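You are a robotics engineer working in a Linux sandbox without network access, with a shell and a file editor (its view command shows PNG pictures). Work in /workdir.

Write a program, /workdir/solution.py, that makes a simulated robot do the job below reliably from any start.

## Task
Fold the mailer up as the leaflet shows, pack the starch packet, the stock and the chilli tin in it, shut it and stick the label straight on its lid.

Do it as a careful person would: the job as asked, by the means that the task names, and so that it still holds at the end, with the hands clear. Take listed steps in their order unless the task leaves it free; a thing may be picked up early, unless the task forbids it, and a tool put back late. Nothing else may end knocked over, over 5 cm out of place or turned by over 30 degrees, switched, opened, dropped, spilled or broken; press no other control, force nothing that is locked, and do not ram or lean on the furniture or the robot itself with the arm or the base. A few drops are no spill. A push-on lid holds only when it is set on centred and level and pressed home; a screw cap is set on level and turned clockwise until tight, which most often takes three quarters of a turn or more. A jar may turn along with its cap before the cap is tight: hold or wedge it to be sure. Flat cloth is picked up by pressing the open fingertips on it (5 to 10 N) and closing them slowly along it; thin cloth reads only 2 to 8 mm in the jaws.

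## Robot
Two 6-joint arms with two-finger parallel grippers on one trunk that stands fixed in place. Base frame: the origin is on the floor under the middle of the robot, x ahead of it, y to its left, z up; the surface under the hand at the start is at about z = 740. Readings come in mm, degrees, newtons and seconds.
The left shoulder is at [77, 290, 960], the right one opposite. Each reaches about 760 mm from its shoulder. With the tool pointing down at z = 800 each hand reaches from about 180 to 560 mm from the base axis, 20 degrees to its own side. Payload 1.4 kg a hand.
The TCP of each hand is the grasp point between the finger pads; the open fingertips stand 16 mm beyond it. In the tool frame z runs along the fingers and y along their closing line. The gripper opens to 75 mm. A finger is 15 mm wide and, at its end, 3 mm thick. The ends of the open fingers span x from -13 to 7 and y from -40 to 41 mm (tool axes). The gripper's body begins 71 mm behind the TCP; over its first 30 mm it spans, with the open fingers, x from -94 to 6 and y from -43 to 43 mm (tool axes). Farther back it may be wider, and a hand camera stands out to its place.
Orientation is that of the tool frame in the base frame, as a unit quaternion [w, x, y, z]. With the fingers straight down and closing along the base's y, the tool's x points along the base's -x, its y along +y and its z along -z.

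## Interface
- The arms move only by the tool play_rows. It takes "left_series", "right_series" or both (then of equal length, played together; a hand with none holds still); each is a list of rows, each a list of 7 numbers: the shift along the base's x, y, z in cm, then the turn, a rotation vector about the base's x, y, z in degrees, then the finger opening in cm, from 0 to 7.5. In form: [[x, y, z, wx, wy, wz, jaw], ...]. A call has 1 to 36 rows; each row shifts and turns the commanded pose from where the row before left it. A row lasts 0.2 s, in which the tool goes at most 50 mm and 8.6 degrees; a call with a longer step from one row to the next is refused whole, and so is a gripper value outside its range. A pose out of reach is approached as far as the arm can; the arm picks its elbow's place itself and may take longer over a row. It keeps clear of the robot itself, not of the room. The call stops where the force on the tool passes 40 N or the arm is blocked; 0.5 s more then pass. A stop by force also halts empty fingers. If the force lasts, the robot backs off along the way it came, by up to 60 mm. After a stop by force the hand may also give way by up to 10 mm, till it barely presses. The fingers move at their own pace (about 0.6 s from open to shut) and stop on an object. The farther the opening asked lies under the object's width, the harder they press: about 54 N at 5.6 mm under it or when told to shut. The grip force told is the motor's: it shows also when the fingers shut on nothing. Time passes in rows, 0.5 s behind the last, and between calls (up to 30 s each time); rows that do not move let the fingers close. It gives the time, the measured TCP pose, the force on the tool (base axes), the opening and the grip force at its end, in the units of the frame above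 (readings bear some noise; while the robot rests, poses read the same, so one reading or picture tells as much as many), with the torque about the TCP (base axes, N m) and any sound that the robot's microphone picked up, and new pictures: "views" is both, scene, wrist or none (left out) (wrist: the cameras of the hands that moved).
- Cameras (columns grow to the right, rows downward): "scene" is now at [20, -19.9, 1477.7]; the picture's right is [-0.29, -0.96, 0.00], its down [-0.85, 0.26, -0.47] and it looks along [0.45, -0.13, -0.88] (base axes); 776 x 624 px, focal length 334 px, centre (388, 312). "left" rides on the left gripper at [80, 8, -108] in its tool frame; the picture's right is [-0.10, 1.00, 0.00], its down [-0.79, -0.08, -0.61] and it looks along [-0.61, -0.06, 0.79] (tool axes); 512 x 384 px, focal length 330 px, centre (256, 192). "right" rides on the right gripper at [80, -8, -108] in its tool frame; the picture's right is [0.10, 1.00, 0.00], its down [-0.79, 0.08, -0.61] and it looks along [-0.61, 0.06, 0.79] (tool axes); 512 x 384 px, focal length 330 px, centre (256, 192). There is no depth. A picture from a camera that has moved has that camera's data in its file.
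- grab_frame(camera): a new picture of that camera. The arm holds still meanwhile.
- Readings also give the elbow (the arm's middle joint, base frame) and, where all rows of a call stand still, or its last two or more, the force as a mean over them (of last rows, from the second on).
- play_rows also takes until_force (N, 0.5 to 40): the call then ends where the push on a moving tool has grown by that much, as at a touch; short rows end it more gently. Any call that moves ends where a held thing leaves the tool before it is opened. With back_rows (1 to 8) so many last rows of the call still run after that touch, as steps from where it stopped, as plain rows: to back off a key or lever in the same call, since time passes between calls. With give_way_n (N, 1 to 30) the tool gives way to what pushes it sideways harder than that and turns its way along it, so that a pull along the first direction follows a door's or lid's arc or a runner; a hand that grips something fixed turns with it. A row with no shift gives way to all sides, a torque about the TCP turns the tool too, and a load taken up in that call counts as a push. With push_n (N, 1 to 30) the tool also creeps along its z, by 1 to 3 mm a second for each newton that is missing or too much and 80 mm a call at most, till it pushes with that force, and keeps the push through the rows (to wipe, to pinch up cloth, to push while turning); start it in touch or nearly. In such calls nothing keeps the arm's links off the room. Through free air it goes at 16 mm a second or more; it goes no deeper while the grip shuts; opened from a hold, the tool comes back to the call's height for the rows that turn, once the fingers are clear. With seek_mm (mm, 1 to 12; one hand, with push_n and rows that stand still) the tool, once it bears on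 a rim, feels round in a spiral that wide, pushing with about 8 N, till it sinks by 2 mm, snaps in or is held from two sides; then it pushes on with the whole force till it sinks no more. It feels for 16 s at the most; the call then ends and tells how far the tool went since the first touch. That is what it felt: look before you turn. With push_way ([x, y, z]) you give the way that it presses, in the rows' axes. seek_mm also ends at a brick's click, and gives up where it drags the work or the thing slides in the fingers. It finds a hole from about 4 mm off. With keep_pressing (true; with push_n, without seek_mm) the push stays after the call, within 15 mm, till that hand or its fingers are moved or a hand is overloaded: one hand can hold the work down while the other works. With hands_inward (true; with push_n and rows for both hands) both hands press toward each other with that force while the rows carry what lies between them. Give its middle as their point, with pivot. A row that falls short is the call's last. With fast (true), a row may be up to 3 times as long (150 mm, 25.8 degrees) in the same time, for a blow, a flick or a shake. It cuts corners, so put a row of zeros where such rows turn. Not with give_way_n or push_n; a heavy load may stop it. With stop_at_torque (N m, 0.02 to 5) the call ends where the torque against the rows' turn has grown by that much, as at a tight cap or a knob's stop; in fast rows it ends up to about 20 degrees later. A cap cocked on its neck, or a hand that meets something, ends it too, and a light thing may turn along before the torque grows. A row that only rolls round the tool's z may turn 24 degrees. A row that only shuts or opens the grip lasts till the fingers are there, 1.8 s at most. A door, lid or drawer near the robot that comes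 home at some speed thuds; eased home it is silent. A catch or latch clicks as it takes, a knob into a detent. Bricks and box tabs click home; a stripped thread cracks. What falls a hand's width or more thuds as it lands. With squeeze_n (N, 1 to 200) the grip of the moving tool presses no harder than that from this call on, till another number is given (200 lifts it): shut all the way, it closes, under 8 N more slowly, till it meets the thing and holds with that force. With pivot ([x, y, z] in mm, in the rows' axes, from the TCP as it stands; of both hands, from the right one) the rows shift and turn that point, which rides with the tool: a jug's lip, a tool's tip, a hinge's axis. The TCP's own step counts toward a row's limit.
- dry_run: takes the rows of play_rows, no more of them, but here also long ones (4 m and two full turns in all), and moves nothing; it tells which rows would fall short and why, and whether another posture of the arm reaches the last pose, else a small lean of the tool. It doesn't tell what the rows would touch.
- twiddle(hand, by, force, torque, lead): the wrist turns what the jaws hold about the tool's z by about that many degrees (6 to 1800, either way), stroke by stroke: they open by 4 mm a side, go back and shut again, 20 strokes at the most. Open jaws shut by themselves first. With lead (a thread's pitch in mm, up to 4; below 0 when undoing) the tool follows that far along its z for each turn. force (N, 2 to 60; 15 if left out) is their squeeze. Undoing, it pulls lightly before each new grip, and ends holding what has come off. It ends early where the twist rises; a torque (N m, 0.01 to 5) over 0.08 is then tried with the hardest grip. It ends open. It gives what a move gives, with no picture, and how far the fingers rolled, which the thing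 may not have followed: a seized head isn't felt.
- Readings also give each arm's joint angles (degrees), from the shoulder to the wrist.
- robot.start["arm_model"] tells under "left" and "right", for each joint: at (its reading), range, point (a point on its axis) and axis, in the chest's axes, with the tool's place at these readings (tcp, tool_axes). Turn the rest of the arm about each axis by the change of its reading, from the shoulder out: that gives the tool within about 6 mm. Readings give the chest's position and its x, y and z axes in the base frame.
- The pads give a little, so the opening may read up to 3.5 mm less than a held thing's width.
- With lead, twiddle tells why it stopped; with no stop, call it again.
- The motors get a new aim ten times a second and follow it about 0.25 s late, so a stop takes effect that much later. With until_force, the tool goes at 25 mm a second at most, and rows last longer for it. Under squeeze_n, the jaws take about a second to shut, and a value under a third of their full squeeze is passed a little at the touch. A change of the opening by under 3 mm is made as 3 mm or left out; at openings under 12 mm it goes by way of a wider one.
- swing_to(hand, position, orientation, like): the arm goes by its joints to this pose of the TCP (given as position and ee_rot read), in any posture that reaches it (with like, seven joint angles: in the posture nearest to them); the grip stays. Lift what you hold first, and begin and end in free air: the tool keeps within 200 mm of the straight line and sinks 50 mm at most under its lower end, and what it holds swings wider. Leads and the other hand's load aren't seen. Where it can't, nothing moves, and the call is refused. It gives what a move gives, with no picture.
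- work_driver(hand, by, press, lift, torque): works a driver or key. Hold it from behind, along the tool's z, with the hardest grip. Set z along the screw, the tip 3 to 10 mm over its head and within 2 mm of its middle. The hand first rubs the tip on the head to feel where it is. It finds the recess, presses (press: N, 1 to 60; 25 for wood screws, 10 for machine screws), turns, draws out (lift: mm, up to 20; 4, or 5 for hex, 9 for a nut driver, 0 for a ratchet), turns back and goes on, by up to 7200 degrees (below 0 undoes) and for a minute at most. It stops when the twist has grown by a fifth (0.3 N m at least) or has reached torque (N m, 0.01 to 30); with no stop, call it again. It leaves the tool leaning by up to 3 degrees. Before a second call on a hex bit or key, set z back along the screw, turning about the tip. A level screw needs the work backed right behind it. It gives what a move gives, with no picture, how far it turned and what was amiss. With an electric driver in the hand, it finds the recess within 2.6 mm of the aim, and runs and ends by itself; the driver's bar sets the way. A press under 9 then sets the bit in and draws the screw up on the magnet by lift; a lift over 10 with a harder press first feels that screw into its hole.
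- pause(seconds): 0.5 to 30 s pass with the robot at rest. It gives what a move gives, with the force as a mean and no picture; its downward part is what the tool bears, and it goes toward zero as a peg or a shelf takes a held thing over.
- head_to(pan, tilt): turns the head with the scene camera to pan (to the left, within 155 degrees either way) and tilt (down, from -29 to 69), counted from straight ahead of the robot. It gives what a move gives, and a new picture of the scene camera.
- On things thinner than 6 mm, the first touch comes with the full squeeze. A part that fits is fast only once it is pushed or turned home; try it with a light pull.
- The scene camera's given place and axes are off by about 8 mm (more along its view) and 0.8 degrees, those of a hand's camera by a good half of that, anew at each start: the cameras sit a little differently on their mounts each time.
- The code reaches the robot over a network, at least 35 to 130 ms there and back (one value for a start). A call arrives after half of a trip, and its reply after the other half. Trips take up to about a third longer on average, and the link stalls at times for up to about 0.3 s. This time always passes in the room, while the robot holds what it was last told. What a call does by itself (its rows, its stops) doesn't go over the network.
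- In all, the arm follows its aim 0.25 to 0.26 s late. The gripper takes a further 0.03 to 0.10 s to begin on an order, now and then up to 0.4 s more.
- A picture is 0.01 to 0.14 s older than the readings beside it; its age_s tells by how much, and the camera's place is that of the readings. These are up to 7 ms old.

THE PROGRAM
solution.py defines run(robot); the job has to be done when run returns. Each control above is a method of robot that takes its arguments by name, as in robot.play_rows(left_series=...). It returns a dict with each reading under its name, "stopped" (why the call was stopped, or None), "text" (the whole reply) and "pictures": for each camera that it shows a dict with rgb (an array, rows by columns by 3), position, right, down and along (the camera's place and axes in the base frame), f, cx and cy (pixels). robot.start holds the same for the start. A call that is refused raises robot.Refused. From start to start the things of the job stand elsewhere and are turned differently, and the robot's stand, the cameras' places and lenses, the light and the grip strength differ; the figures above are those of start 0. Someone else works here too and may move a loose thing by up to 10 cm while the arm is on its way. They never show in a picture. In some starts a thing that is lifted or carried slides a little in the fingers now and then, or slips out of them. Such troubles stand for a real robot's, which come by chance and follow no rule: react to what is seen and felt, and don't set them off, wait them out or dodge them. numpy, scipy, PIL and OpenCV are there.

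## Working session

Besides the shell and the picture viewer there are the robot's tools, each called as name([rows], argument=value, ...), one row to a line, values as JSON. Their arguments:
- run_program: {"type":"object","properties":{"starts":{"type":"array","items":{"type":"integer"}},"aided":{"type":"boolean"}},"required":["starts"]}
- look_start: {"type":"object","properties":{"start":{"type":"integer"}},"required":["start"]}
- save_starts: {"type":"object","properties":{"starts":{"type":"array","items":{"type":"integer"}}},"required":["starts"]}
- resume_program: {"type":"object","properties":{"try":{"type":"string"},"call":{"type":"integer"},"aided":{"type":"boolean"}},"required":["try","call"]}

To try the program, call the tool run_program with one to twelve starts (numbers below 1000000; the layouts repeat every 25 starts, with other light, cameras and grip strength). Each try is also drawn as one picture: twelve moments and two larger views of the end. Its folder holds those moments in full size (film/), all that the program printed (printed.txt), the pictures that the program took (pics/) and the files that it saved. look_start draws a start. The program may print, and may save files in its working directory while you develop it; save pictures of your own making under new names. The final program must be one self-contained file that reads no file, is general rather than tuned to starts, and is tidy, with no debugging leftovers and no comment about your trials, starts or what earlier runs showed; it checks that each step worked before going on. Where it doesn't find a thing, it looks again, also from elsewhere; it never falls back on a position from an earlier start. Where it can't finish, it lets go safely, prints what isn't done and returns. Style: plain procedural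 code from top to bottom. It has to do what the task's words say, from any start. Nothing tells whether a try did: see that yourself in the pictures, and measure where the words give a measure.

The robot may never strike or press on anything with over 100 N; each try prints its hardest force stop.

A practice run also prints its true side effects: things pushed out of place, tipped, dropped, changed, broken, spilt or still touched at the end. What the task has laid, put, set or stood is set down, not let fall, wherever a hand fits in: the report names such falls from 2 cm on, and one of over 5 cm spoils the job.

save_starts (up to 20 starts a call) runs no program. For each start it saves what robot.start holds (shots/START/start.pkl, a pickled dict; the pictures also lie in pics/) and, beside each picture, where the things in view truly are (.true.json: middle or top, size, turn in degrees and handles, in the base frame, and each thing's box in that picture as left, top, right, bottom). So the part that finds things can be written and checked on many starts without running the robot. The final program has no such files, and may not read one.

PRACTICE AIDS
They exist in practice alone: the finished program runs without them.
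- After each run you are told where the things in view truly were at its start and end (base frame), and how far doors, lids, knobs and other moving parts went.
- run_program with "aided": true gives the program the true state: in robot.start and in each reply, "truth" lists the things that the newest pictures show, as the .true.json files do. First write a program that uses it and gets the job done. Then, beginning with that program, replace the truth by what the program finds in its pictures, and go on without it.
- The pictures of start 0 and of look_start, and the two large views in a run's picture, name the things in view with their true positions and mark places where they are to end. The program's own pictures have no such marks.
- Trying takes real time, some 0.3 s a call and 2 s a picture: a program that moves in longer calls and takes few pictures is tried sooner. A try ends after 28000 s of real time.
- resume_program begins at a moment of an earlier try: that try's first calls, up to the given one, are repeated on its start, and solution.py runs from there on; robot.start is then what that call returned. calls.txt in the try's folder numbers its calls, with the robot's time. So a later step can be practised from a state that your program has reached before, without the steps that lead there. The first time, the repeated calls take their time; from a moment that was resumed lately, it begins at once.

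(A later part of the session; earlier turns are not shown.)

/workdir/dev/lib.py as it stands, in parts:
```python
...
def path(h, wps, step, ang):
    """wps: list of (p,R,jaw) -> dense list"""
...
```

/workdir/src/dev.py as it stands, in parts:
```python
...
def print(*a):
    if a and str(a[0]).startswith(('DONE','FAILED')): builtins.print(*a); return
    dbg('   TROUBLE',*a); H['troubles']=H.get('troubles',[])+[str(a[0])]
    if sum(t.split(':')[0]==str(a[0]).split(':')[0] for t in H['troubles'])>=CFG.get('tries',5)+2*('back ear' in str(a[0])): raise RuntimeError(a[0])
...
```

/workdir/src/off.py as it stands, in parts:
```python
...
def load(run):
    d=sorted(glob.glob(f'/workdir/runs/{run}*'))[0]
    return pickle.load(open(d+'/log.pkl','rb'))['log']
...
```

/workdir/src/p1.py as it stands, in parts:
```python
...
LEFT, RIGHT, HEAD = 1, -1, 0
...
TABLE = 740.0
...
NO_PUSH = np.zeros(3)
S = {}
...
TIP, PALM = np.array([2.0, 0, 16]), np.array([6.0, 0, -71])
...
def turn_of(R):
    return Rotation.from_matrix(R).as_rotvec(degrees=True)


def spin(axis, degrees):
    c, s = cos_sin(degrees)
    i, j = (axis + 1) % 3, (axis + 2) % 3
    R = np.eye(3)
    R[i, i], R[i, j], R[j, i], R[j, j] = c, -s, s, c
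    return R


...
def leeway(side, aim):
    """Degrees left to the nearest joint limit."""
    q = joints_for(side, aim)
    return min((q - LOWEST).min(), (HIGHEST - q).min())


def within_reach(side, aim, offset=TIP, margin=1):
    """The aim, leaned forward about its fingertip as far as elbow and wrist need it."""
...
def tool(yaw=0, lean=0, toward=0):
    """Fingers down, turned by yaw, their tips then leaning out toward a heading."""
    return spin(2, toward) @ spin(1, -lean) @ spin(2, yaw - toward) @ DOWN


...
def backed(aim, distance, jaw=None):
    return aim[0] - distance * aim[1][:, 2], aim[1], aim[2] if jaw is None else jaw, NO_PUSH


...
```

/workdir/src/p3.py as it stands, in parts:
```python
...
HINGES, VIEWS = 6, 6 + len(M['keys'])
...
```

```bash
cd /workdir; cat src/p7.py; sed -n '/=== pack the starch/,$p' runs/083_start116/dbg.txt | cut -c1-230 | head -14; ls runs/083_start116 runs/083_start116/film
```

```text
# ---------------------------------------------------------------- goods

def block(length, width, height):
    return np.array([[u * length / 2, v * width / 2, z] for u in (-1, 1) for v in (-1, 1) for z in (0, height)])


def disc(diameter, height):
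    return np.array([[c * diameter / 2, s * diameter / 2, z] for c, s in zip(*cos_sin(np.arange(0, 360, 15))) for z in (0, height)])


# colour: rows of weights for the logarithms of red, green and blue; shapes: its corners in each way of lying; yaw and lean:
# of the hand in the mailer; v: where it is set down and slid to, so that the row of goods leaves room for the lid's wings
GOODS = {'starch packet': dict(colour=[(-2, 0, 2), (0, -4, 4)], shapes=[block(100, 52, 20), block(100, 20, 52)], yaw=0, lean=26, v=(-46, -46)),
         'stock': dict(colour=[(-3.7, 3.7, 0), (0, 3.7, -3.7)], shapes=[block(85, 50, 20), block(85, 20, 50)], yaw=0, lean=26, v=(19, 3)),
         'chilli tin': dict(colour=[(1.25, -1.6, 0.35)], shapes=[disc(54, 20)], yaw=-90, lean=10, v=(65, 50))}
WAYS = np.array(cos_sin(np.arange(0, 360, 15)))


def coloured(view, colour, level=0.55):
    logs = cv2.log(cv2.GaussianBlur(view['rgb'], (3, 3), 0).astype(np.float32) + 8) - np.float32([0.5, 0, -0.5]) * np.float32(S['warm'][view['camera']] - 0.42)
    mask = ((logs @ np.float32(colour).T).min(2) > level).astype(np.uint8)
    _, labels, stats, _ = cv2.connectedComponentsWithStats(mask)
    mask *= stats[labels, cv2.CC_STAT_AREA] > (40 if view['camera'] else 4)
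    return cv2.morphologyEx(mask, cv2.MORPH_CLOSE, np.ones((41, 41) if view['camera'] else (7, 7), np.uint8))  # bridges print and glare


def patches(mask):
    outlines = cv2.findContours(cv2.morphologyEx(mask, cv2.MORPH_CLOSE, np.ones((3, 3), np.uint8)), cv2.RETR_EXTERNAL, cv2.CHAIN_APPROX_SIMPLE)[0]
    return [outline[:, 0] for outline in outlines if cv2.contourArea(outline) > 60]


def flattened(view, picture, frame, length, width):
    """What a picture shows on a rectangle of a plane, in 1 mm cells; rows run along the frame's x."""
    cells = np.moveaxis(np.mgrid[:length, :width, :1][..., 0], 0, -1) - [(length - 1) / 2, (width - 1) / 2, 0]
    return cv2.remap(picture, project(view, frame[0] + cells @ frame[1].T).astype(np.float32), None, cv2.INTER_LINEAR)


def footprint(view, pixels, z):
    """Middle, heading of the longer side, length and width of the rectangle round these pixels, taken to lie at height z."""
    rays = np.c_[(pixels - view['centre']) / view['f'], np.ones(len(pixels))] @ view['axes'].T
    points = view['position'] + rays * (z - view['position'][2]) / np.minimum(rays[:, 2:], -0.01)
    middle, size, heading = cv2.minAreaRect(points[:, :2].astype(np.float32))
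    return np.array([*middle, z]), (heading + 90 * (size[0] > size[1])) % 180 - 90, max(size), min(size)


def fit_outline(view, pixels, corners, frame, spread):
    """Moves a convex thing until its outline is that of the pixels. Returns the misfit in pixels, and its frame."""
    reach = (pixels @ WAYS).max(0) + 0.5

    def moved(x):
        return frame[0] + frame[1] @ (x * spread)[:3], frame[1] @ turn((x * spread)[3:])

    def misses(x):
        origin, axes = moved(x)
        return np.append((project(view, origin + corners @ axes.T) @ WAYS).max(0) - reach, 2 * x)

    fit = least_squares(misses, np.zeros(6), loss='soft_l1', max_nfev=25)
    return np.abs(fit.fun[:-6]).mean(), moved(fit.x)


def find_goods(name):
    """Frame and corners of a thing that lies on the tray or the table, or None."""
    shapes, found = GOODS[name]['shapes'], []
    for view in fresh_views():
        for pixels in patches(coloured(view, GOODS[name]['colour'])):
            middle, heading, _, _ = footprint(view, pixels, TABLE + 18)
            if 180 < middle[0] < 720 and -350 < middle[1] < 680:
                for corners in shapes:
                    misfit, frame = fit_outline(view, pixels, corners, (middle - 14 * UP, spin(2, heading)), [60, 60, 0.1, 0.05, 0.05, 30 if view['camera'] else 0.05])
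                    found.append((misfit / 5.5 + 0.3 * (corners is not shapes[0]), frame, corners))
    misfit, *thing = min(found, key=lambda entry: entry[0], default=[np.inf])
    return thing if misfit < 1 else None


def still_there(name, thing):
    """Whether the hand's camera shows the thing within the outline that it had."""
    view, ((origin, axes), corners) = plain_view(LEFT), thing
    outline = cv2.convexHull(project(view, origin + corners @ axes.T).astype(np.float32))[:, 0]
    return any(((pixels @ WAYS).max(0) - (outline @ WAYS).max(0)).max() < 25 and cv2.contourArea(pixels) > 0.3 * cv2.contourArea(outline)
               for pixels in patches(coloured(view, GOODS[name]['colour'])))


def is_packed(name):
    """Whether the newest pictures show the thing's colour inside the mailer."""
    origin, axes = mailer_frame()
    return any(flattened(view, coloured(view, GOODS[name]['colour'], 0.9), (origin + 23 * UP, axes), 116, 204).sum() > 350 for view in fresh_views())


def seek(side, find):
    """Looks for a thing with the hand out of the head's way, and then from other places."""
    for x, y, yaw in ((240, 395, 0), (330, 330, 60), (440, 370, -70), (300, 280, 0)):
        move({side: rise(side, 200) + [pose(side, [x, y, 240], tool(yaw), 72, frame=frame_at([0, 0, 0]))]}, free=True, views='both')
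        thing = find()
        if thing:
            return thing
    raise Trouble('the thing is not to be seen')


def close_in(side, find, lookout):
    """Finds a thing and looks again from its lookout, until it lies where it was last seen."""
    thing = seek(side, find)
    for _ in range(5):
        aim = lookout(thing)
        move({side: rise(side, 110) + [raised(aim, 40), aim]}, free=True, views='wrist')
        thing = find()
        if not thing:
            thing = seek(side, find)
        elif np.linalg.norm(lookout(thing)[0] - aim[0]) < 25 and np.linalg.norm(turn_of(lookout(thing)[1] @ aim[1].T)) < 20:
            return thing
    raise Trouble('the thing does not keep its place')


def goods_grip(thing, lean):
    """Of the grips across a thing, the nearest that keeps the arm off its limits and the camera off the robot's stand."""
    def ease(aim):
        room = min(min(leeway(LEFT, stage), (stage[0] + stage[1] @ [80, 0, -108])[0] - 205) for stage in (aim, backed(aim, 85)))
        return min(room, 15) - np.linalg.norm(turn_of(aim[1] @ S['aim'][LEFT][1].T)) / 14

    (origin, axes), corners = thing
    turns = (axes, spin(2, 180) @ axes) if len(corners) == 8 else [spin(2, heading) for heading in range(-90, 91, 30)]
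    return max((([*origin[:2], TABLE + 8] - R @ tool(0, lean) @ TIP, R @ tool(0, lean), 72, NO_PUSH) for R in turns), key=ease)


def in_hand(name, corners):
    """How far a held thing lies from its place between the fingertips, in the mailer's axes."""
    view, (p, R), axes = plain_view(LEFT), measured(LEFT), mailer_frame()[1]
    expected = p + R @ TIP - 4 * UP, axes @ spin(2, GOODS[name]['yaw'])
    fits = [fit_outline(view, pixels, corners, expected, [15, 2, 4, 3, 15, 3]) for pixels in patches(coloured(view, GOODS[name]['colour']))]
    misfit, (centre, _) = min(fits, key=lambda fit: fit[0], default=(np.inf, expected))
    return np.clip(axes.T @ (centre - expected[0]) * (misfit < 8), [-10, -12, -10], [14, 12, 2])


def pack(name):
    """The left hand sets a thing down in the mailer and slides it up to the one before."""
    yaw, lean, (first, last) = (GOODS[name][key] for key in ('yaw', 'lean', 'v'))

    def aim(u, v, z, jaw=0, push=NO_PUSH):
        return pose(LEFT, [u, v, z] - offset, tool(yaw, lean, yaw), jaw, 0, push)

    def check_grip():
        require(abs(opening(LEFT) - width) < 7, f'the {name} is not in the fingers')

    if is_packed(name):
        return
    offset = np.zeros(3)
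    move({LEFT: rise(LEFT) + [pose(LEFT, [-35, 290, 150], tool(0, 15), 72)]})
    thing = close_in(LEFT, lambda: find_goods(name), lambda thing: backed(goods_grip(thing, lean), 85))
    grip, width = goods_grip(thing, lean), np.ptp(thing[1][:, 1])
    move({LEFT: [backed(grip, 40), backed(grip, 24)]}, 15, rest=1, views='wrist')
    require(still_there(name, thing), f'the {name} has been moved')
    move({LEFT: [grip]}, 7, rest=1)
    keep_up(LEFT, 10)
    move({LEFT: [backed(grip, 0, 0)] * 6}, squeeze_n=25)
    check_grip()
    try:
        move({LEFT: [raised(S['aim'][LEFT], 30)]}, 10)
        check_grip()
        move({LEFT: [raised(S['aim'][LEFT], 20), aim(-35, 290, 75), aim(-35, 240, 103), aim(-30, first, 103)]}, 25, free=True, views='both')
        check_grip()
        observe()
        offset = in_hand(name, thing[1])
        move({LEFT: [aim(0, first, 103), aim(0, first, 32)]}, 14)
        move({LEFT: [aim(0, first, 7)]}, 5, rest=1)
        require(tip_error(LEFT)[2] < 30, f'the {name} does not go down into the mailer')
    except Trouble:
        if abs(opening(LEFT) - width) < 7:
            move({LEFT: rise(LEFT, 125) + [aim(-35, 240, 110), raised(backed(grip, 0, 0), 60)]}, 25, free=True)
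            move({LEFT: [backed(grip, 0, 0)] * 3 + [grip] * 4}, 7)
        raise
    move({LEFT: [aim(8, last, 8, 0, unit([8, last - first, 0]))]}, 4, rest=2)
    move({LEFT: [aim(8, last, 7, 0, -2 * UP)] * 2 + [aim(8, last + 2, 7, width + 7)] * 4 + [aim(5, last + 2, 50, width + 7)]}, 10)
    move({LEFT: [aim(0, last + 2, 100, width + 7), aim(-40, last / 2, 135, 60), aim(-40, 215, 160, 60)]}, 25)
    look()
    require(is_packed(name), f'the {name} is not in the mailer')
=== pack the starch packet: call 182 t=494.6
#183 pack:1313 L[-33 291 153]e[1 -1 3]F[4 -1 1]w72 M[-1 -2 0]
#184 close_in/seek:1259 L[-124 397 240]e[0 0 0]F[-2 -2 -2]w72 M[-1 -2 0]
#185 pack/close_in:1271 L[87 287 91]e[6 -1 7]F[1 1 3]w72 M[-1 -2 0]t1
#186 pack:1316 L[138 337 20]e[-8 2 -10]F[-1 0 0]w72 R[-64 -167 180]e[-1 0 0]F[2 1 1]w50 M[-13 -41 9]t87
#187 pack:1318 L[141 343 7]e[-5 -3 -1]F[-1 -2 4]w72 M[-11 -41 9]t87
#188 pack:1320 L[145 345 6]e[-1 -1 -2]F[-1 -1 5]w52 M[-11 -41 9]t87
#189 pack:1323 L[140 345 32]e[-6 -1 -6]F[3 0 -3]w52 M[-11 -41 9]t87 sta[147 347 39 -12 1]
#190 pack:1325 L[6 162 96]e[-6 4 -7]F[-3 4 -1]w52 R[-79 12 180]e[-1 0 0]F[2 1 0]w50 M[27 -194 25]t87 LID=-4 sta[13 158 101 -114 1]
#191 pack:1334 L[266 450 70]e[-1 -1 2]F[-5 0 0]w52 R[-79 17 180]e[-1 0 0]F[1 1 0]w50 M[29 -198 25]t87 sta[272 450 78 -28 0]
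#192 pack:1335 L[267 451 7]e[0 0 -1]F[-1 0 1]w72 M[29 -198 25]t87 sta[274 450 14 -28 0]
   TROUBLE pack the starch packet: the mailer is not to be seen
#193 recover/withdraw:765 L[256 428 62]e[1 0 1]F[0 1 -2]w72 M[29 -198 25]t87
#194 recover/withdraw:767 L[255 427 155]e[1 -1 1]F[-1 0 -1]w72 M[29 -198 25]t87
runs/083_start116:
calls.txt
dbg.txt
film
film.png
log.pkl
marks.pkl
pics
printed.txt
solution.py

runs/083_start116/film:
00_0s.png
01_43s.png
02_75s.png
03_99s.png
04_140s.png
05_201s.png
06_271s.png
07_354s.png
08_441s.png
09_495s.png
10_537s.png
11_552s.png
```

```bash
cd /workdir; python3 src/m.py 083_start116 182,184,185,186 lrs 3 0.8; python3 - <<'E'
import pickle,numpy as np
P=pickle.load(open('/workdir/runs/083_start116/log.pkl','rb'))
for e in P['log'][180:188]:
    r=e['r']; T={t['name']:t for t in r.get('truth',[])}
    print(e['n'],r['time'],r.get('heard'),[ (k,T[k].get('centre'),T[k].get('yaw'),T[k].get('tilt')) for k in ('mailer','starch packet') if k in T], T.get('mailer lid',{}).get('now'),r['left_elbow'],r['left_position'])
E
cat runs/083_start116/printed.txt | tail -20
```

```text
181 492.5 None [('mailer', [366.0, 2.0, 741.0], -89.0, 0), ('starch packet', [443.0, 329.0, 754.0], -92.0, 0)] -7.6 [96.8, 271.0, 1223.0] [322.6, 108.9, 910.0]
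182 494.6 None [('mailer', [366.0, 2.0, 741.0], -89.0, 0), ('starch packet', [443.0, 329.0, 754.0], -92.0, 0)] None [121.8, 290.1, 1220.1] [320.2, 219.6, 933.7]
183 497.2 None [('mailer', [366.0, 2.0, 741.0], -89.0, 0), ('starch packet', [443.0, 329.0, 754.0], -92.0, 0)] None [71.0, 300.2, 1223.9] [329.8, 289.9, 910.6]
184 499.2 None [('mailer', [366.0, 2.0, 741.0], -89.0, 0), ('starch packet', [443.0, 329.0, 754.0], -92.0, 0)] -7.6 [59.1, 298.9, 1223.0] [242.4, 395.1, 998.6]
185 503.4 None [('mailer', [366.0, 2.0, 742.0], -89.0, 1), ('starch packet', [443.0, 329.0, 754.0], -92.0, 0)] None [224.0, 280.1, 1181.0] [450.2, 281.9, 846.4]
186 505.2 None [('mailer', [354.0, -37.0, 803.0], -80.0, 87), ('starch packet', [443.0, 329.0, 754.0], -92.0, 0)] None [241.9, 288.9, 1167.9] [434.3, 309.3, 774.0]
187 506.8 None [('mailer', [356.0, -37.0, 803.0], -80.0, 87), ('starch packet', [443.0, 329.0, 754.0], -92.0, 0)] None [249.1, 292.1, 1162.9] [438.2, 315.8, 760.8]
188 509.6 None [('mailer', [356.0, -37.0, 803.0], -80.0, 87), ('starch packet', [445.0, 329.0, 754.0], -92.0, 0)] None [249.1, 292.8, 1163.1] [441.7, 318.4, 760.5]
FAILED pack the starch packet: RuntimeError('pack the starch packet: the mailer is not to be seen')
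```

View /workdir/pics/m.png

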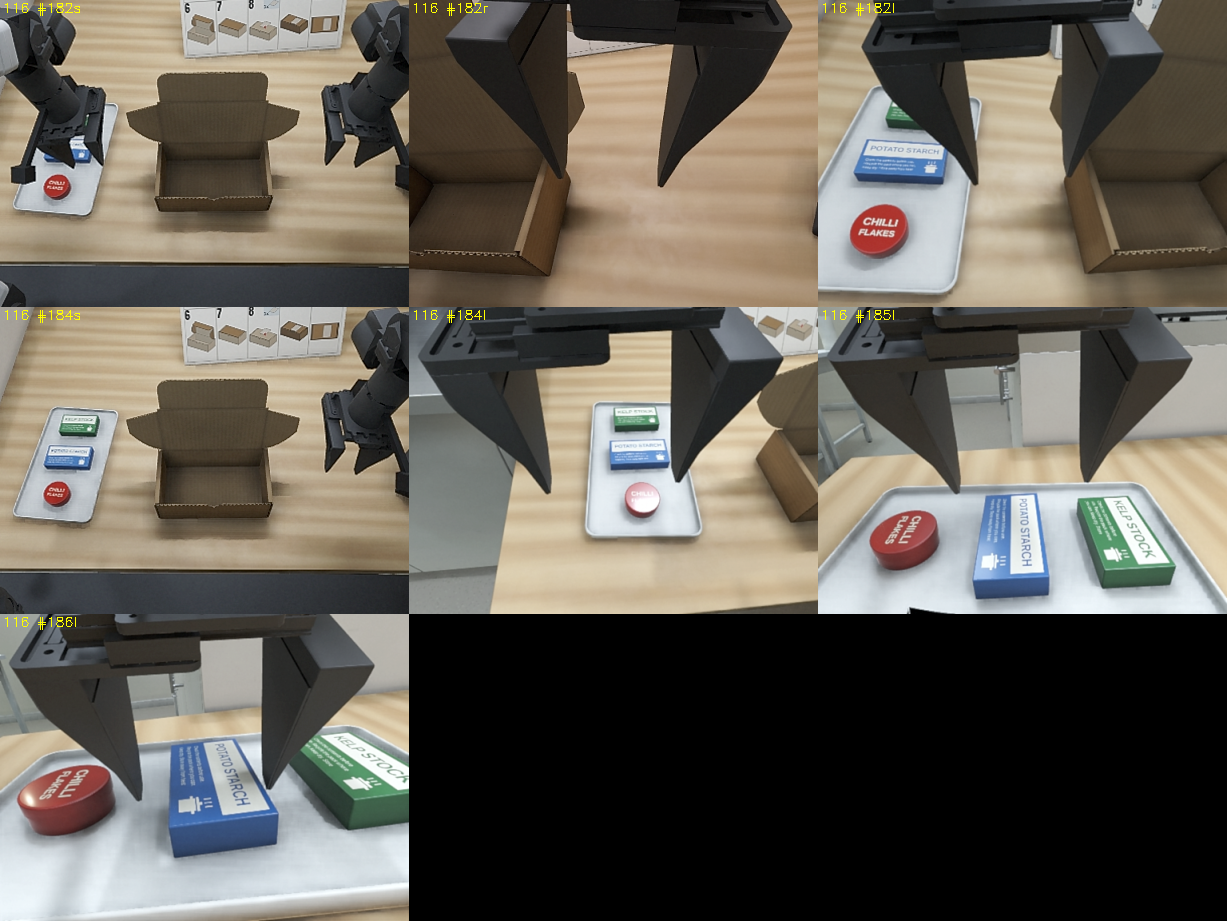

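```bash
cd /workdir; sed -n '/=== pack the chilli/,$p' runs/083_start109/dbg.txt | cut -c1-200 | head -12; echo; grep -B3 -A4 -E 'joint' runs/083_start112/dbg.txt | cut -c1-260 | head -20; echo;  sed -n '/=== pack the stock/,$p' runs/083_start119/dbg.txt | cut -c1-260 | head -32
```

```text
=== pack the chilli tin: call 211 t=574.1
#212 pack:1313 L[-30 293 150]e[2 2 0]F[3 -1 0]w72 M[-1 0 0]
#213 close_in/seek:1259 L[-123 398 240]e[3 1 0]F[0 0 0]w72 M[-1 0 0]
#214 pack/close_in:1271 L[-62 470 91]e[-2 -1 -1]F[1 0 2]w72 M[-1 0 0]
#215 close_in/seek:1259 L[-125 396 242]e[0 -1 2]F[0 0 -2]w72 M[-1 0 0]
#216 pack/close_in:1271 L[-60 471 90]e[0 0 -1]F[0 0 1]w72 M[-1 0 0]
#217 close_in/seek:1259 L[-124 396 243]e[1 0 3]F[0 1 -2]w72 M[-1 0 0]
#218 pack/close_in:1271 L[-59 471 90]e[0 -1 -2]F[-1 -1 2]w72 M[-1 0 0]
#219 close_in/seek:1259 L[-126 397 240]e[-1 1 0]F[1 1 0]w72 M[-1 0 0]
#220 pack/close_in:1271 L[-61 472 92]e[-2 1 0]F[2 1 0]w72 M[-1 0 0]
#221 close_in/seek:1259 L[-126 396 241]e[0 -1 1]F[0 1 -1]w72 M[-1 0 0]
#222 pack/close_in:1271 L[-57 471 91]e[2 -1 0]F[1 1 1]w72 M[-1 0 0]

#254 pack:1320 L[-102 460 8]e[-1 -1 0]F[0 -1 0]w52 M[-2 1 1] chi[-104 454 14 19 0]
#255 pack:1323 L[-100 461 39]e[1 0 1]F[0 -1 -3]w52 M[-2 1 1] chi[-104 455 45 19 0]
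#256 pack:1325 L[-86 375 72]e[-58 267 -31]F[0 0 -1]w52 M[-2 1 1] chi[-86 372 79 73 8]
   >> left hand out of reach, approached as far as the arm can row 17 (row 17: joint 6 at its end (1 is at the shoulder); short by 2.0 mm and 7.0 degrees)
#257 pack:1325 L[-86 375 72]e[-59 311 -31]F[0 -1 0]w52 M[-2 1 1]
   >> left hand out of reach, approached as far as the arm can row 1 (row 1: joint 6 at its end (1 is at the shoulder); short by 11.0 mm and 8.0 degrees)
#258 pack:1325 L[-86 375 72]e[-58 311 -31]F[1 -1 0]w52 M[-2 1 1]
   >> left hand out of reach, approached as far as the arm can row 1 (row 1: joint 6 at its end (1 is at the shoulder); short by 25.0 mm and 8.0 degrees)
#259 pack:1334 L[-88 335 114]e[-15 -33 28]F[0 0 0]w52 M[-2 1 1] chi[-89 333 122 71 14]
   >> left hand out of reach, approached as far as the arm can row 11 (row 11: joint 6 at its end (1 is at the shoulder); short by 5.0 mm and 7.0 degrees)
#260 pack:1334 L[-88 335 113]e[13 -126 45]F[-1 0 1]w52 M[-2 1 1]
   >> left hand out of reach, approached as far as the arm can row 1 (row 1: joint 6 at its end (1 is at the shoulder); short by 20.0 mm and 8.0 degrees)
   TROUBLE pack the chilli tin: a pose is out of reach
#261 recover/withdraw:765 L[-81 342 171]e[-2 -1 0]F[1 0 -2]w52 M[-2 1 1] chi[-89 328 10 71 0]
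   >> heard thud
#262 recover/withdraw:767 L[-81 342 171]e[-2 -1 0]F[1 -1 -2]w52 M[-2 1 1]

=== pack the stock: call 207 t=573.9
#208 pack:1313 L[-32 290 151]e[3 1 1]F[3 0 1]w72 M[-2 1 0]
#209 close_in/seek:1259 L[-121 401 240]e[1 0 0]F[-1 -2 -3]w72 M[-2 1 0]
#210 pack/close_in:1271 L[204 442 81]e[-5 -2 -3]F[0 0 1]w72 M[-2 1 0]
#211 close_in/seek:1259 L[-119 402 242]e[3 1 2]F[3 -1 1]w72 M[-2 1 0]
#212 pack/close_in:1271 L[206 441 82]e[-2 -3 -3]F[3 1 2]w72 M[-2 1 0]
#213 close_in/seek:1259 L[-122 401 240]e[-1 0 0]F[1 -1 -1]w72 M[-2 1 0]
#214 pack/close_in:1271 L[206 444 75]e[-3 1 -9]F[5 2 -1]w72 M[-2 1 0]
#215 close_in/seek:1259 L[-119 400 247]e[3 -1 7]F[0 -1 -1]w72 M[-2 1 0]
#216 pack/close_in:1271 L[177 441 134]e[-31 -2 50]F[2 1 1]w72 M[-2 1 0]
   >> left hand out of reach, approached as far as the arm can row 17 (row 17: joint 4 at its end (1 is at the shoulder); short by 12.0 mm and 4.0 degrees)
#217 pack/close_in:1271 L[195 443 121]e[-14 0 37]F[-1 0 -1]w72 M[-2 1 0]
   >> left hand out of reach, approached as far as the arm can row 1 (row 1: joint 4 at its end (1 is at the shoulder); short by 13.0 mm and 3.0 degrees)
#218 pack/close_in:1271 L[214 445 96]e[6 1 12]F[-2 0 0]w72 M[-2 1 0]
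#219 pack:1316 L[209 466 30]e[-1 -2 1]F[-5 -2 1]w72 M[-2 1 0]
#220 pack:1318 L[198 473 -3]e[-10 -5 -11]F[2 0 -1]w72 M[-2 1 0] sto[207 480 14 14 0]
   TROUBLE pack the stock: a hand is held back
#221 recover/withdraw:765 L[209 446 52]e[3 -2 0]F[3 1 0]w72 M[-2 1 0]
#222 recover/withdraw:767 L[206 445 150]e[0 -3 -5]F[0 0 -1]w72 M[-2 1 0]
#223 recover/withdraw:767 R[-45 -215 179]e[1 0 0]F[0 1 0]w50 M[-2 1 0]
#224 recover/look:642 L[-56 214 177]e[-7 0 -3]F[0 1 -2]w50 R[-45 -215 180]e[1 0 0]F[3 0 0]w50 M[-2 1 0]
   see q=0.67 at [369.  -4.   1.] err[ 0.9 -0.7  0.4]  1.7s
#225 pack:1313 L[-29 288 154]e[7 -1 4]F[3 0 1]w72 M[-1 1 0]
#226 close_in/seek:1259 L[-117 397 243]e[5 -3 3]F[-2 -2 -2]w72 M[-1 1 0]
#227 pack/close_in:1271 L[218 446 87]e[2 0 3]F[4 1 0]w72 M[-1 1 0]
#228 close_in/seek:1259 L[-127 398 234]e[-5 -2 -6]F[2 -1 -2]w72 M[-1 1 0]
#229 pack/close_in:1271 L[182 443 130]e[-34 -3 46]F[1 1 1]w72 M[-1 1 0]
   >> left hand out of reach, approached as far as the arm can row 17 (row 17: joint 4 at its end (1 is at the shoulder); short by 12.0 mm and 4.0 degrees)
#230 pack/close_in:1271 L[198 444 136]e[-18 -1 51]F[6 2 1]w72 M[-1 1 0]
   >> left hand out of reach, approached as far as the arm can row 1 (row 1: joint 4 at its end (1 is at the shoulder); short by 24.0 mm and 6.0 degrees)
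   TROUBLE pack the stock: a pose is out of reach
#231 recover/withdraw:765 L[197 419 181]e[-1 0 -9]F[-1 1 -2]w72 M[-1 1 0]
```

```bash
cd /workdir; python3 src/m.py 083_start109 213,214,216 lrs 3 0.7; cp pics/m.png /tmp/a.png; python3 src/m.py 083_start119 209,210,218 lrs 3 0.7; cp pics/m.png /tmp/b.png; python3 - <<'E'
import cv2,numpy as np
a,b=cv2.imread('/tmp/a.png'),cv2.imread('/tmp/b.png'); w=max(a.shape[1],b.shape[1])
cv2.imwrite('/workdir/pics/m.png',np.vstack([cv2.copyMakeBorder(i,0,0,0,w-i.shape[1],0) for i in (a,b)]))
E
```

```text
(no output)
```

View /workdir/pics/m.png

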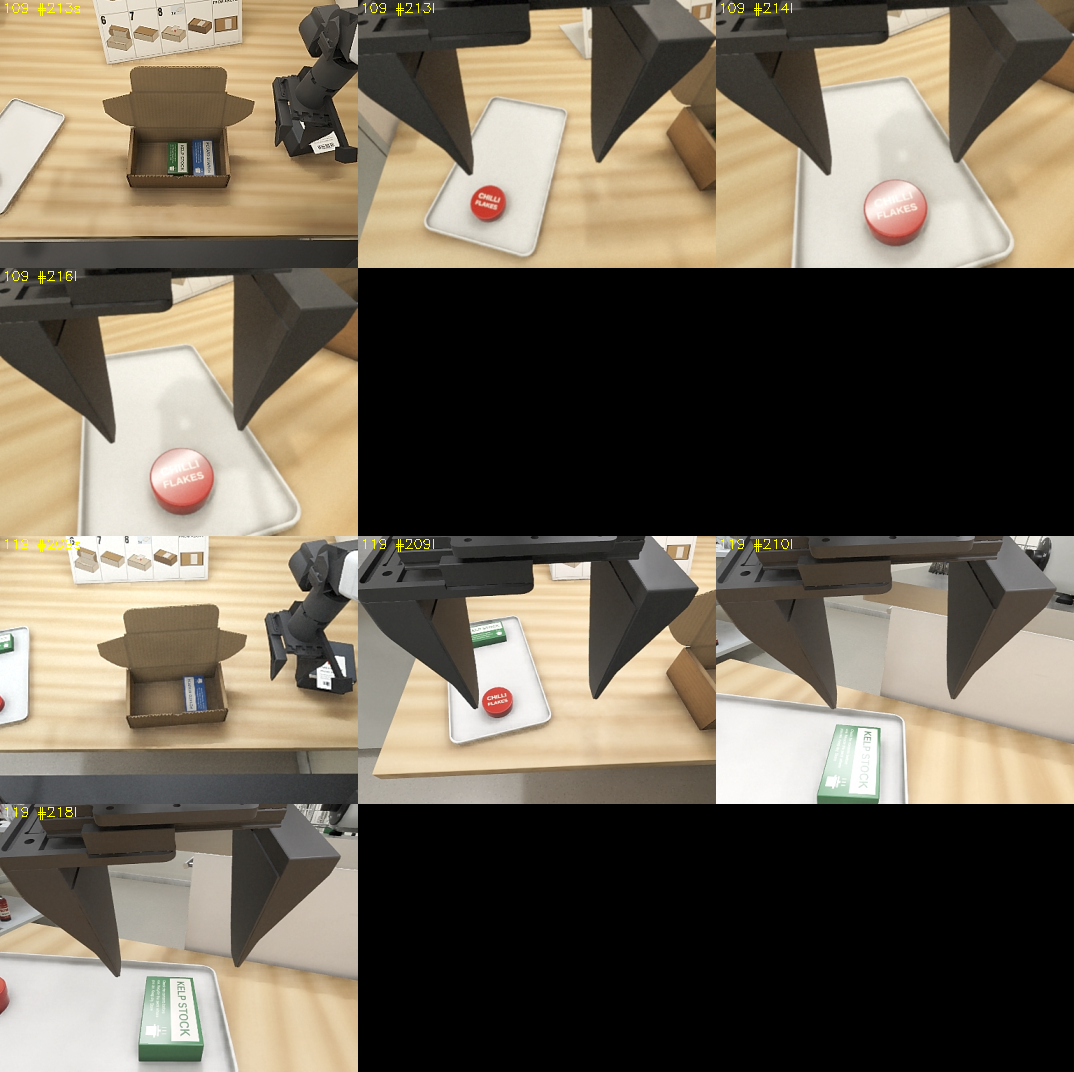

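```bash
cd /workdir; ls shots | tr '\n' ' '; cat /tmp/t2.py; cat > /tmp/lay.py <<'E'
import json,glob
def layout(k):
    T={}
    for f in glob.glob(f'/workdir/shots/{k}/pics/*.true.json'):
        j=json.load(open(f))
        for t in (j if isinstance(j,list) else j.get('things',j.get('truth'))): T[t['name']]=t
    return T
E
python3 - <<'E'
import sys; sys.path.insert(0,'/tmp')
from lay import *
for k in range(25):
    T=layout(k)
    print(k,' '.join(f"{n[:5]}{tuple(int(v) for v in T[n]['centre'][:2])}{T[n]['yaw']:+.0f}" for n in T if not n.startswith('mailer ') and 'centre' in T[n] and n not in('leaflet',)))
E
```

```text
0 1 10 11 12 13 14 15 16 17 18 19 2 20 21 22 23 24 3 4 5 6 7 8 9 import sys,json; sys.path.insert(0,'/workdir/src')
from off import *
S.update(errors=np.zeros((3,12)),mailer=np.zeros(VIEWS))
for k in range(25):
    T={}
    for f in glob.glob(f'/workdir/shots/{k}/pics/*.true.json'):
        j=json.load(open(f)); j=j if isinstance(j,list) else j.get('things',j)
        for t in j: T[t['name']]=t
    if 'label' not in T: print(k,'none'); continue
    c=np.array(T['label']['centre']); h=T['label']['yaw']+90
    def aim(along,up,lean,dy=0):
        R=spin(2,h+dy)@tool(-90,lean); return c+spin(2,h)@[along,0,up]-R@TIP,R
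    if min(leeway(RIGHT,aim(a,0,55)) for a in(-50,-35))<6: print(k,c,h,[(lean,[round(leeway(RIGHT,aim(-42,0,lean,dy))) for dy in (0,8,16,24)]) for lean in (55,50,45,40)])
0 maile(338, -129)-72 starc(336, 230)-79 stock(425, 241)-79 chill(246, 218)-82 label(290, -497)-88 white(333, 229)-82
1 maile(367, 38)-87 starc(416, 452)-77 stock(504, 468)-77 chill(327, 436)-80 label(372, -374)-75 label(406, -364)-75
2 maile(405, -50)-97 starc(488, 336)-97 stock(575, 320)-97 chill(398, 352)-100 label(483, -454)-75 white(485, 337)-100
3 maile(410, 31)-71 starc(449, 480)-92 stock(538, 472)-92 chill(359, 489)-95 label(405, -308)-86 label(440, -305)-86 white(446, 480)-95
4 maile(412, -96)-84 starc(442, 284)-105 stock(526, 256)-105 chill(356, 313)-108 label(427, -525)-74 label(461, -515)-74 white(439, 285)-108
5 maile(452, -178)-30 starc(394, 234)-69 stock(478, 262)-69 chill(307, 206)-72 label(375, -459)-108 white(391, 233)-72
6 maile(399, 45)-108 starc(478, 420)-98 stock(566, 402)-98 chill(389, 438)-101 label(415, -334)-83 label(450, -329)-83 white(475, 421)-101
7 maile(407, 20)-102 starc(406, 382)-80 stock(495, 393)-80 chill(316, 370)-83 label(415, -372)-76 label(450, -363)-76 white(403, 381)-83
8 maile(310, 1)-111 starc(358, 434)-91 stock(446, 428)-91 chill(267, 441)-94 label(303, -432)-66 label(336, -418)-66 white(355, 435)-94
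9 maile(354, 17)-91 starc(410, 423)-108 stock(493, 391)-108 chill(325, 456)-111 label(417, -340)-78 label(452, -333)-78
10 maile(437, -51)-74 starc(488, 351)-98 stock(575, 333)-98 chill(399, 369)-101 label(410, -459)-72 white(485, 351)-101
11 maile(298, -101)-92 starc(366, 317)-89 stock(455, 314)-89 chill(275, 320)-92 label(364, -520)-89
12 maile(379, 75)-123 starc(370, 480)-69 stock(455, 507)-69 chill(284, 452)-72 label(334, -302)-87 label(369, -301)-87
13 maile(450, 161)-61 starc(507, 504)-91 stock(596, 498)-91 chill(416, 511)-94 label(488, -295)-103 label(523, -303)-103 white(504, 505)-94
14 maile(416, 91)-74 starc(448, 485)-95 stock(537, 473)-95 chill(358, 498)-98 label(460, -298)-54 label(489, -278)-54
15 maile(419, 127)-137 starc(442, 412)-68 stock(527, 440)-68 chill(356, 382)-71 label(435, -371)-95 white(440, 411)-71
16 maile(349, -95)-67 starc(443, 329)-92 stock(532, 322)-92 chill(353, 337)-95 label(351, -449)-116
17 maile(344, 32)-62 starc(403, 409)-92 stock(491, 401)-92 chill(312, 417)-95 label(376, -357)-73 label(410, -346)-73
18 maile(418, 9)-58 starc(446, 361)-82 stock(535, 369)-82 chill(356, 354)-85 label(349, -400)-88 white(443, 361)-85
19 maile(397, 27)-59 starc(446, 482)-75 stock(533, 501)-75 chill(357, 463)-78 label(409, -362)-101 label(444, -369)-101 white(443, 481)-78
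20 maile(296, 20)-92 starc(381, 365)-100 stock(467, 344)-100 chill(292, 386)-103 label(332, -421)-76
21 maile(322, 75)-80 starc(390, 477)-94 stock(478, 465)-94 chill(299, 488)-97 label(344, -311)-73 label(378, -301)-73
22 maile(441, -88)-122 starc(425, 324)-82 stock(514, 332)-82 chill(334, 316)-85 label(342, -419)-86 label(377, -416)-86 white(422, 324)-85
23 maile(347, 99)-96 starc(423, 454)-90 stock(512, 449)-90 chill(332, 460)-93 label(359, -351)-77 label(394, -343)-77 white(420, 454)-93
24 maile(374, -1)-65 starc(444, 391)-91 stock(532, 385)-91 chill(353, 397)-94 label(352, -352)-60
```

```bash
cd /workdir; cat > /tmp/t3.py <<'E'
import sys; sys.path.insert(0,'/workdir/src'); sys.path.insert(0,'/tmp')
from off import *
from lay import *
S.update(errors=np.zeros((3,12)),mailer=np.zeros(VIEWS))
for k in range(25):
    T=layout(k); s=f'{k:2d} '
    for n in ('starch packet','stock'):
        c=np.array(T[n]['centre']); h=T[n]['yaw']+180
        s+=f" | {n[:3]} {c[:2].astype(int)} {h-90:+3.0f}"
        for d in (0,-180):
            for lean in (26,15):
                R=spin(2,h+d)@tool(0,lean); a=([*c[:2],TABLE+8]-R@TIP,R,72,NO_PUSH)
                b=within_reach(LEFT,a,TIP,4); b2=within_reach(LEFT,backed(a,85),TIP,4)
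                s+=f" {np.linalg.norm(turn_of(b[1]@R.T)):2.0f},{np.linalg.norm(turn_of(b2[1]@R.T)):2.0f}/{leeway(LEFT,b):3.0f}"
            s+=' :'
    print(s)
E
python3 /tmp/t3.py
```

```text
 0  | sta [336 230] +11  0, 0/ -7  0, 0/  1 :  0, 0/ 36  0, 0/ 40 : | sto [425 241] +11  0, 0/ -0  0, 0/  7 :  0, 0/ 44  0, 0/ 48 :
 1  | sta [416 452] +13  0, 0/ 33  0, 0/ 38 :  0, 0/ 11  0, 0/ 17 : | sto [504 468] +13  0, 0/ 31  0, 0/ 36 :  0, 0/ 14  0, 0/ 20 :
 2  | sta [488 336]  -7  0, 0/ 35  0, 0/ 40 :  0, 0/  9  0, 0/ 15 : | sto [575 320]  -7  0, 0/ 28  0, 0/ 25 :  1, 7/ 11  0, 3/ 17 :
 3  | sta [449 480]  -2  0, 0/ 52  0, 0/ 51 :  0, 1/ -6  0, 0/  0 : | sto [538 472]  -2  0, 0/ 41  0, 0/ 33 :  3,12/ -1  0, 4/  5 :
 4  | sta [442 284] -15  0, 0/ 36  0, 0/ 41 :  0, 0/  8  0, 0/ 15 : | sto [526 256] -15  0, 0/ 33  0, 0/ 38 :  0, 0/ 12  0, 0/ 18 :
 5  | sta [394 234] +21  0, 0/-12  0, 0/ -5 :  0, 0/ 47  0, 0/ 54 : | sto [478 262] +21  0, 0/ -5  0, 0/  1 :  0, 0/ 51  0, 0/ 53 :
 6  | sta [478 420]  -8  0, 0/ 49  0, 0/ 50 :  0, 1/ -3  0, 0/  3 : | sto [566 402]  -8  0, 0/ 36  0, 0/ 29 :  4,12/  2  0, 5/  8 :
 7  | sta [406 382] +10  0, 0/ 25  0, 0/ 31 :  0, 0/ 17  0, 0/ 24 : | sto [495 393] +10  0, 0/ 25  0, 0/ 30 :  0, 0/ 20  0, 0/ 25 :
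 8  | sta [358 434]  -1  0, 0/ 46  0, 0/ 51 :  0, 0/ -6  0, 0/  2 : | sto [446 428]  -1  0, 0/ 44  0, 0/ 48 :  0, 0/  1  0, 0/  8 :
 9  | sta [410 423] -18  0, 0/ 54  0, 0/ 62 :  0, 0/-17  0, 0/-11 : | sto [493 391] -18  0, 0/ 56  0, 0/ 50 :  0, 4/ -9  0, 0/ -3 :
10  | sta [488 351]  -8  0, 0/ 39  0, 0/ 43 :  0, 0/  6  0, 0/ 12 : | sto [575 333]  -8  0, 0/ 30  0, 0/ 26 :  2, 8/ 10  0, 4/ 16 :
11  | sta [366 317]  +1  0, 0/ 22  0, 0/ 30 :  0, 0/ 18  0, 0/ 25 : | sto [455 314]  +1  0, 0/ 23  0, 0/ 29 :  0, 0/ 21  0, 0/ 27 :
12  | sta [370 480] +21  0, 0/ 31  0, 0/ 37 :  0, 0/ 11  0, 0/ 18 : | sto [455 507] +21  0, 0/ 30  0, 0/ 35 :  0, 0/ 15  0, 0/ 21 :
13  | sta [507 504]  -1  0, 0/ 47  0, 0/ 39 :  0,11/ -4  0, 2/  1 : | sto [596 498]  -1  4, 6/ 15  8,10/ 13 : 18,27/ -3 12,18/  4 :
14  | sta [448 485]  -5  0, 0/ 56  0, 0/ 52 :  0, 3/-10  0, 0/ -4 : | sto [537 473]  -5  0, 0/ 43  0, 0/ 34 :  4,13/ -4  0, 4/  2 :
15  | sta [442 412] +22  0, 0/ 16  0, 0/ 22 :  0, 0/ 28  0, 0/ 33 : | sto [527 440] +22  0, 0/ 17  0, 0/ 22 :  0, 0/ 29  0, 0/ 32 :
16  | sta [443 329]  -2  0, 0/ 29  0, 0/ 34 :  0, 0/ 15  0, 0/ 21 : | sto [532 322]  -2  0, 0/ 28  0, 0/ 32 :  0, 0/ 18  0, 0/ 23 :
17  | sta [403 409]  -2  0, 0/ 43  0, 0/ 48 :  0, 0/  0  0, 0/  7 : | sto [491 401]  -2  0, 0/ 39  0, 0/ 43 :  0, 0/  6  0, 0/ 12 :
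18  | sta [446 361]  +8  0, 0/ 23  0, 0/ 29 :  0, 0/ 21  0, 0/ 27 : | sto [535 369]  +8  0, 0/ 23  0, 0/ 28 :  0, 0/ 23  0, 0/ 27 :
19  | sta [446 482] +15  0, 0/ 34  0, 0/ 38 :  0, 0/ 11  0, 0/ 17 : | sto [533 501] +15  0, 0/ 27  0, 0/ 25 :  0, 7/  9  0, 2/ 19 :
20  | sta [381 365] -10  0, 0/ 44  0, 0/ 50 :  0, 0/ -2  0, 0/  5 : | sto [467 344] -10  0, 0/ 40  0, 0/ 44 :  0, 0/  5  0, 0/ 11 :
21  | sta [390 477]  -4  0, 0/ 57  0, 0/ 61 :  0, 0/-12  0, 0/ -5 : | sto [478 465]  -4  0, 0/ 51  0, 0/ 47 :  0, 4/ -5  0, 0/  1 :
22  | sta [425 324]  +8  0, 0/ 17  0, 0/ 23 :  0, 0/ 26  0, 0/ 32 : | sto [514 332]  +8  0, 0/ 18  0, 0/ 24 :  0, 0/ 27  0, 0/ 32 :
23  | sta [423 454]  +0  0, 0/ 47  0, 0/ 51 :  0, 0/ -3  0, 0/  4 : | sto [512 449]  +0  0, 0/ 43  0, 0/ 40 :  0, 5/  3  0, 0/  9 :
24  | sta [444 391]  -1  0, 0/ 38  0, 0/ 42 :  0, 0/  6  0, 0/ 13 : | sto [532 385]  -1  0, 0/ 35  0, 0/ 37 :  0, 2/ 11  0, 0/ 16 :
```

```bash
cd /workdir; sed -n 1,110p src/p3.py; ls runs | tr '\n' ' ' | tail -c 900
```

```text
# ---------------------------------------------------------------- pictures

def tones(rgb):
    """Logarithm of the red, and of red over blue."""
    logs = cv2.log(rgb.astype(np.float32) + 8)
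    return logs[..., 0], logs[..., 0] - logs[..., 2]


def foreign_mask(rgb, warm):
    """Where the picture shows neither card nor wood."""
    red, warmth = tones(rgb)
    needed = warm - np.interp(red, [4.0, 4.8], [0.07, 0.2])
    return cv2.morphologyEx((cv2.blur(warmth, (3, 3)) < needed).astype(np.uint8), cv2.MORPH_OPEN, np.ones((3, 3), np.uint8))


def edge_maps(rgb):
    """Strength (0 to 1) of steps and grooves in eight directions, in a mix of colours that hides the wood's grain."""
    red, warmth = tones(rgb)
    plain = cv2.GaussianBlur(red + 0.6 * warmth, (0, 0), 0.9)
    gx, gy = (cv2.Sobel(plain, -1, 1 - i, i, scale=1 / 8) for i in (0, 1))
    gxx, gxy, gyy = (cv2.Sobel(plain, -1, 2 - i, i, scale=1 / 4) for i in (0, 1, 2))
    maps = []
    y, x = np.mgrid[-3:4, -3:4]
    for c, s in zip(*map(np.ndarray.tolist, cos_sin(np.arange(8) * 22.5))):
        line = np.maximum(0, 1 - np.abs(c * x + s * y)) * (np.hypot(x, y) < 3.7)
        line = (line / line.sum()).astype(np.float32)
        step, groove = (cv2.filter2D(g, -1, line) for g in (c * gx + s * gy, c * c * gxx + 2 * c * s * gxy + s * s * gyy))
        maps.append(step * step + 2 * np.maximum(groove, 0) ** 2)
    strongest = np.max(maps, 0)
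    return maps / (cv2.dilate(strongest, np.ones((5, 5), np.uint8)) + 2 * cv2.blur(np.minimum(strongest, 4e-4), (15, 15)) + 1e-4)


def project(view, points):
    local = (points - view['position']) @ view['axes']
    return view['centre'] + view['f'] * local[..., :2] / np.maximum(local[..., 2:], 1)


def true_camera(view, errors):
    """Position and axes of a view's camera, given the errors of its arm's joints (6) and of its mount (6)."""
    position, axes = view['told']
    if view['camera'] == HEAD:
        return position + errors[6:9], turn(errors[9:]) @ axes
    (p0, R0), (p1, R1) = (forward(view['camera'], view['joints'] + offsets)[:2] for offsets in (0, errors[:6]))
    return p1 + R1 @ (R0.T @ (position - p0) + errors[6:9]), R1 @ turn(errors[9:]) @ R0.T @ axes


def plain_view(camera):
    picture = S['reply']['pictures'][NAME[camera]]
    view = dict(camera=camera, rgb=picture['rgb'], f=picture['f'], centre=np.array([picture['cx'], picture['cy']]) - 0.5,
                told=(np.array(picture['position'], float), np.array([picture['right'], picture['down'], picture['along']], float).T),
                joints=camera and inverse(camera, *read_pose(camera)))
    view['position'], view['axes'] = true_camera(view, S['errors'][camera])
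    view['pivot'] = view['position'] if camera == HEAD else measured(camera)[0]
    return view


def edge_view(view):
    """The view, halved or cut to the table's middle, with its edge maps."""
    if view['camera'] == HEAD:
        corner = np.clip(project(view, np.array([450.0, 0, TABLE])) - [190, 160], 0, None).astype(int)
        view = dict(view, rgb=view['rgb'][corner[1]:corner[1] + 300, corner[0]:corner[0] + 380], centre=view['centre'] - corner)
    else:
        view = dict(view, rgb=cv2.resize(view['rgb'], None, fx=0.5, fy=0.5, interpolation=cv2.INTER_AREA), f=view['f'] / 2, centre=view['centre'] / 2 - 0.25)
    foreign = cv2.dilate(foreign_mask(view['rgb'], S['warm'][view['camera']]), np.ones((5, 5), np.uint8)) > 0
    foreign[[0, -1]] = foreign[:, [0, -1]] = True
    sharp = edge_maps(view['rgb']) * ~foreign
    broad = np.array([cv2.GaussianBlur(cv2.dilate(m, np.ones((3, 3), np.uint8)), (0, 0), 1.5) for m in sharp])
    return dict(view, sharp=sharp, fine=(sharp - 0.25) * ~foreign, broad=(broad - 0.25) * ~foreign)


def fresh_views():
    return [plain_view(camera) for camera, name in NAME.items() if name in S['reply']['pictures']]


def lookup(maps, bins, pixels):
    cells = np.clip(pixels + 0.5, 0, np.array(maps.shape[:0:-1], pixels.dtype) - 1).astype(np.int32)
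    return maps[bins, cells[..., 1], cells[..., 0]]


# ---------------------------------------------------------------- fitting the panels to pictures
# A fit's vector x holds the mailer's place and turn (6), each panel's crease angle, and a nudge (6) for each view.

HINGES, VIEWS = 6, 6 + len(M['keys'])


def mailer_axes(x):
    return spin(2, x[5]) @ spin(1, x[4]) @ spin(0, x[3])


def nudged(view, twist):
    R, pivot = turn(twist[3:]), view['pivot'] + twist[:3]
    return dict(view, position=pivot + R @ (view['position'] - view['pivot']), axes=R @ view['axes'], pivot=pivot)


def seen_edges(view, frames):
    """Points on the panels' edges that no other panel hides, with their pixels and directions."""
    turns, shifts = frames
    k = M['panel']

    def placed(flat):
        return np.einsum('nij,nj->ni', turns[k], flat)

    eyes = np.einsum('kji,kj->ki', turns, view['position'] - shifts)
    inset = np.einsum('kji,nkj->nki', turns, (placed(M['points'] - 3 * M['out']) + shifts[k])[:, None] - shifts, optimize=True)
    behind = inset[..., 2] * np.sign(eyes[:, 2]) < -0.5
    share = eyes[:, 2] / np.where(behind, eyes[:, 2] - inset[..., 2], 1)
    cells = np.clip(eyes[:, :2] + share[..., None] * (inset - eyes)[..., :2] + 350.5, 0, 699).astype(int)
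    hidden = (behind & (M['chart'][cells[..., 0], cells[..., 1]] == np.arange(len(turns)))).any(1)
 057_start7 058_start0 058_start12 058_start2 059_start0 059_start12 059_start14 059_start2 059_start5 059_start7 060_start7 061_start7 062_start7 063_start7 064_start7 065_start7 066_start7 067_start0 067_start12 067_start14 067_start17 067_start21 067_start3 067_start5 067_start9 068_start21 069_start21 070_start21 071_start21 072_start7 073_start7 074_start7 075_start7 076_start7 077_start7 078_start7 079_start7 080_start100 080_start101 080_start103 080_start105 080_start108 080_start111 080_start112 080_start113 080_start116 080_start120 080_start121 080_start123 081_start100 082_start100 082_start101 082_start103 082_start105 082_start108 082_start111 082_start112 082_start113 082_start116 082_start120 082_start121 082_start123 083_start100 083_start102 083_start104 083_start105 083_start109 083_start112 083_start113 083_start114 083_start116 083_start119 083_start121 083_start124 
```

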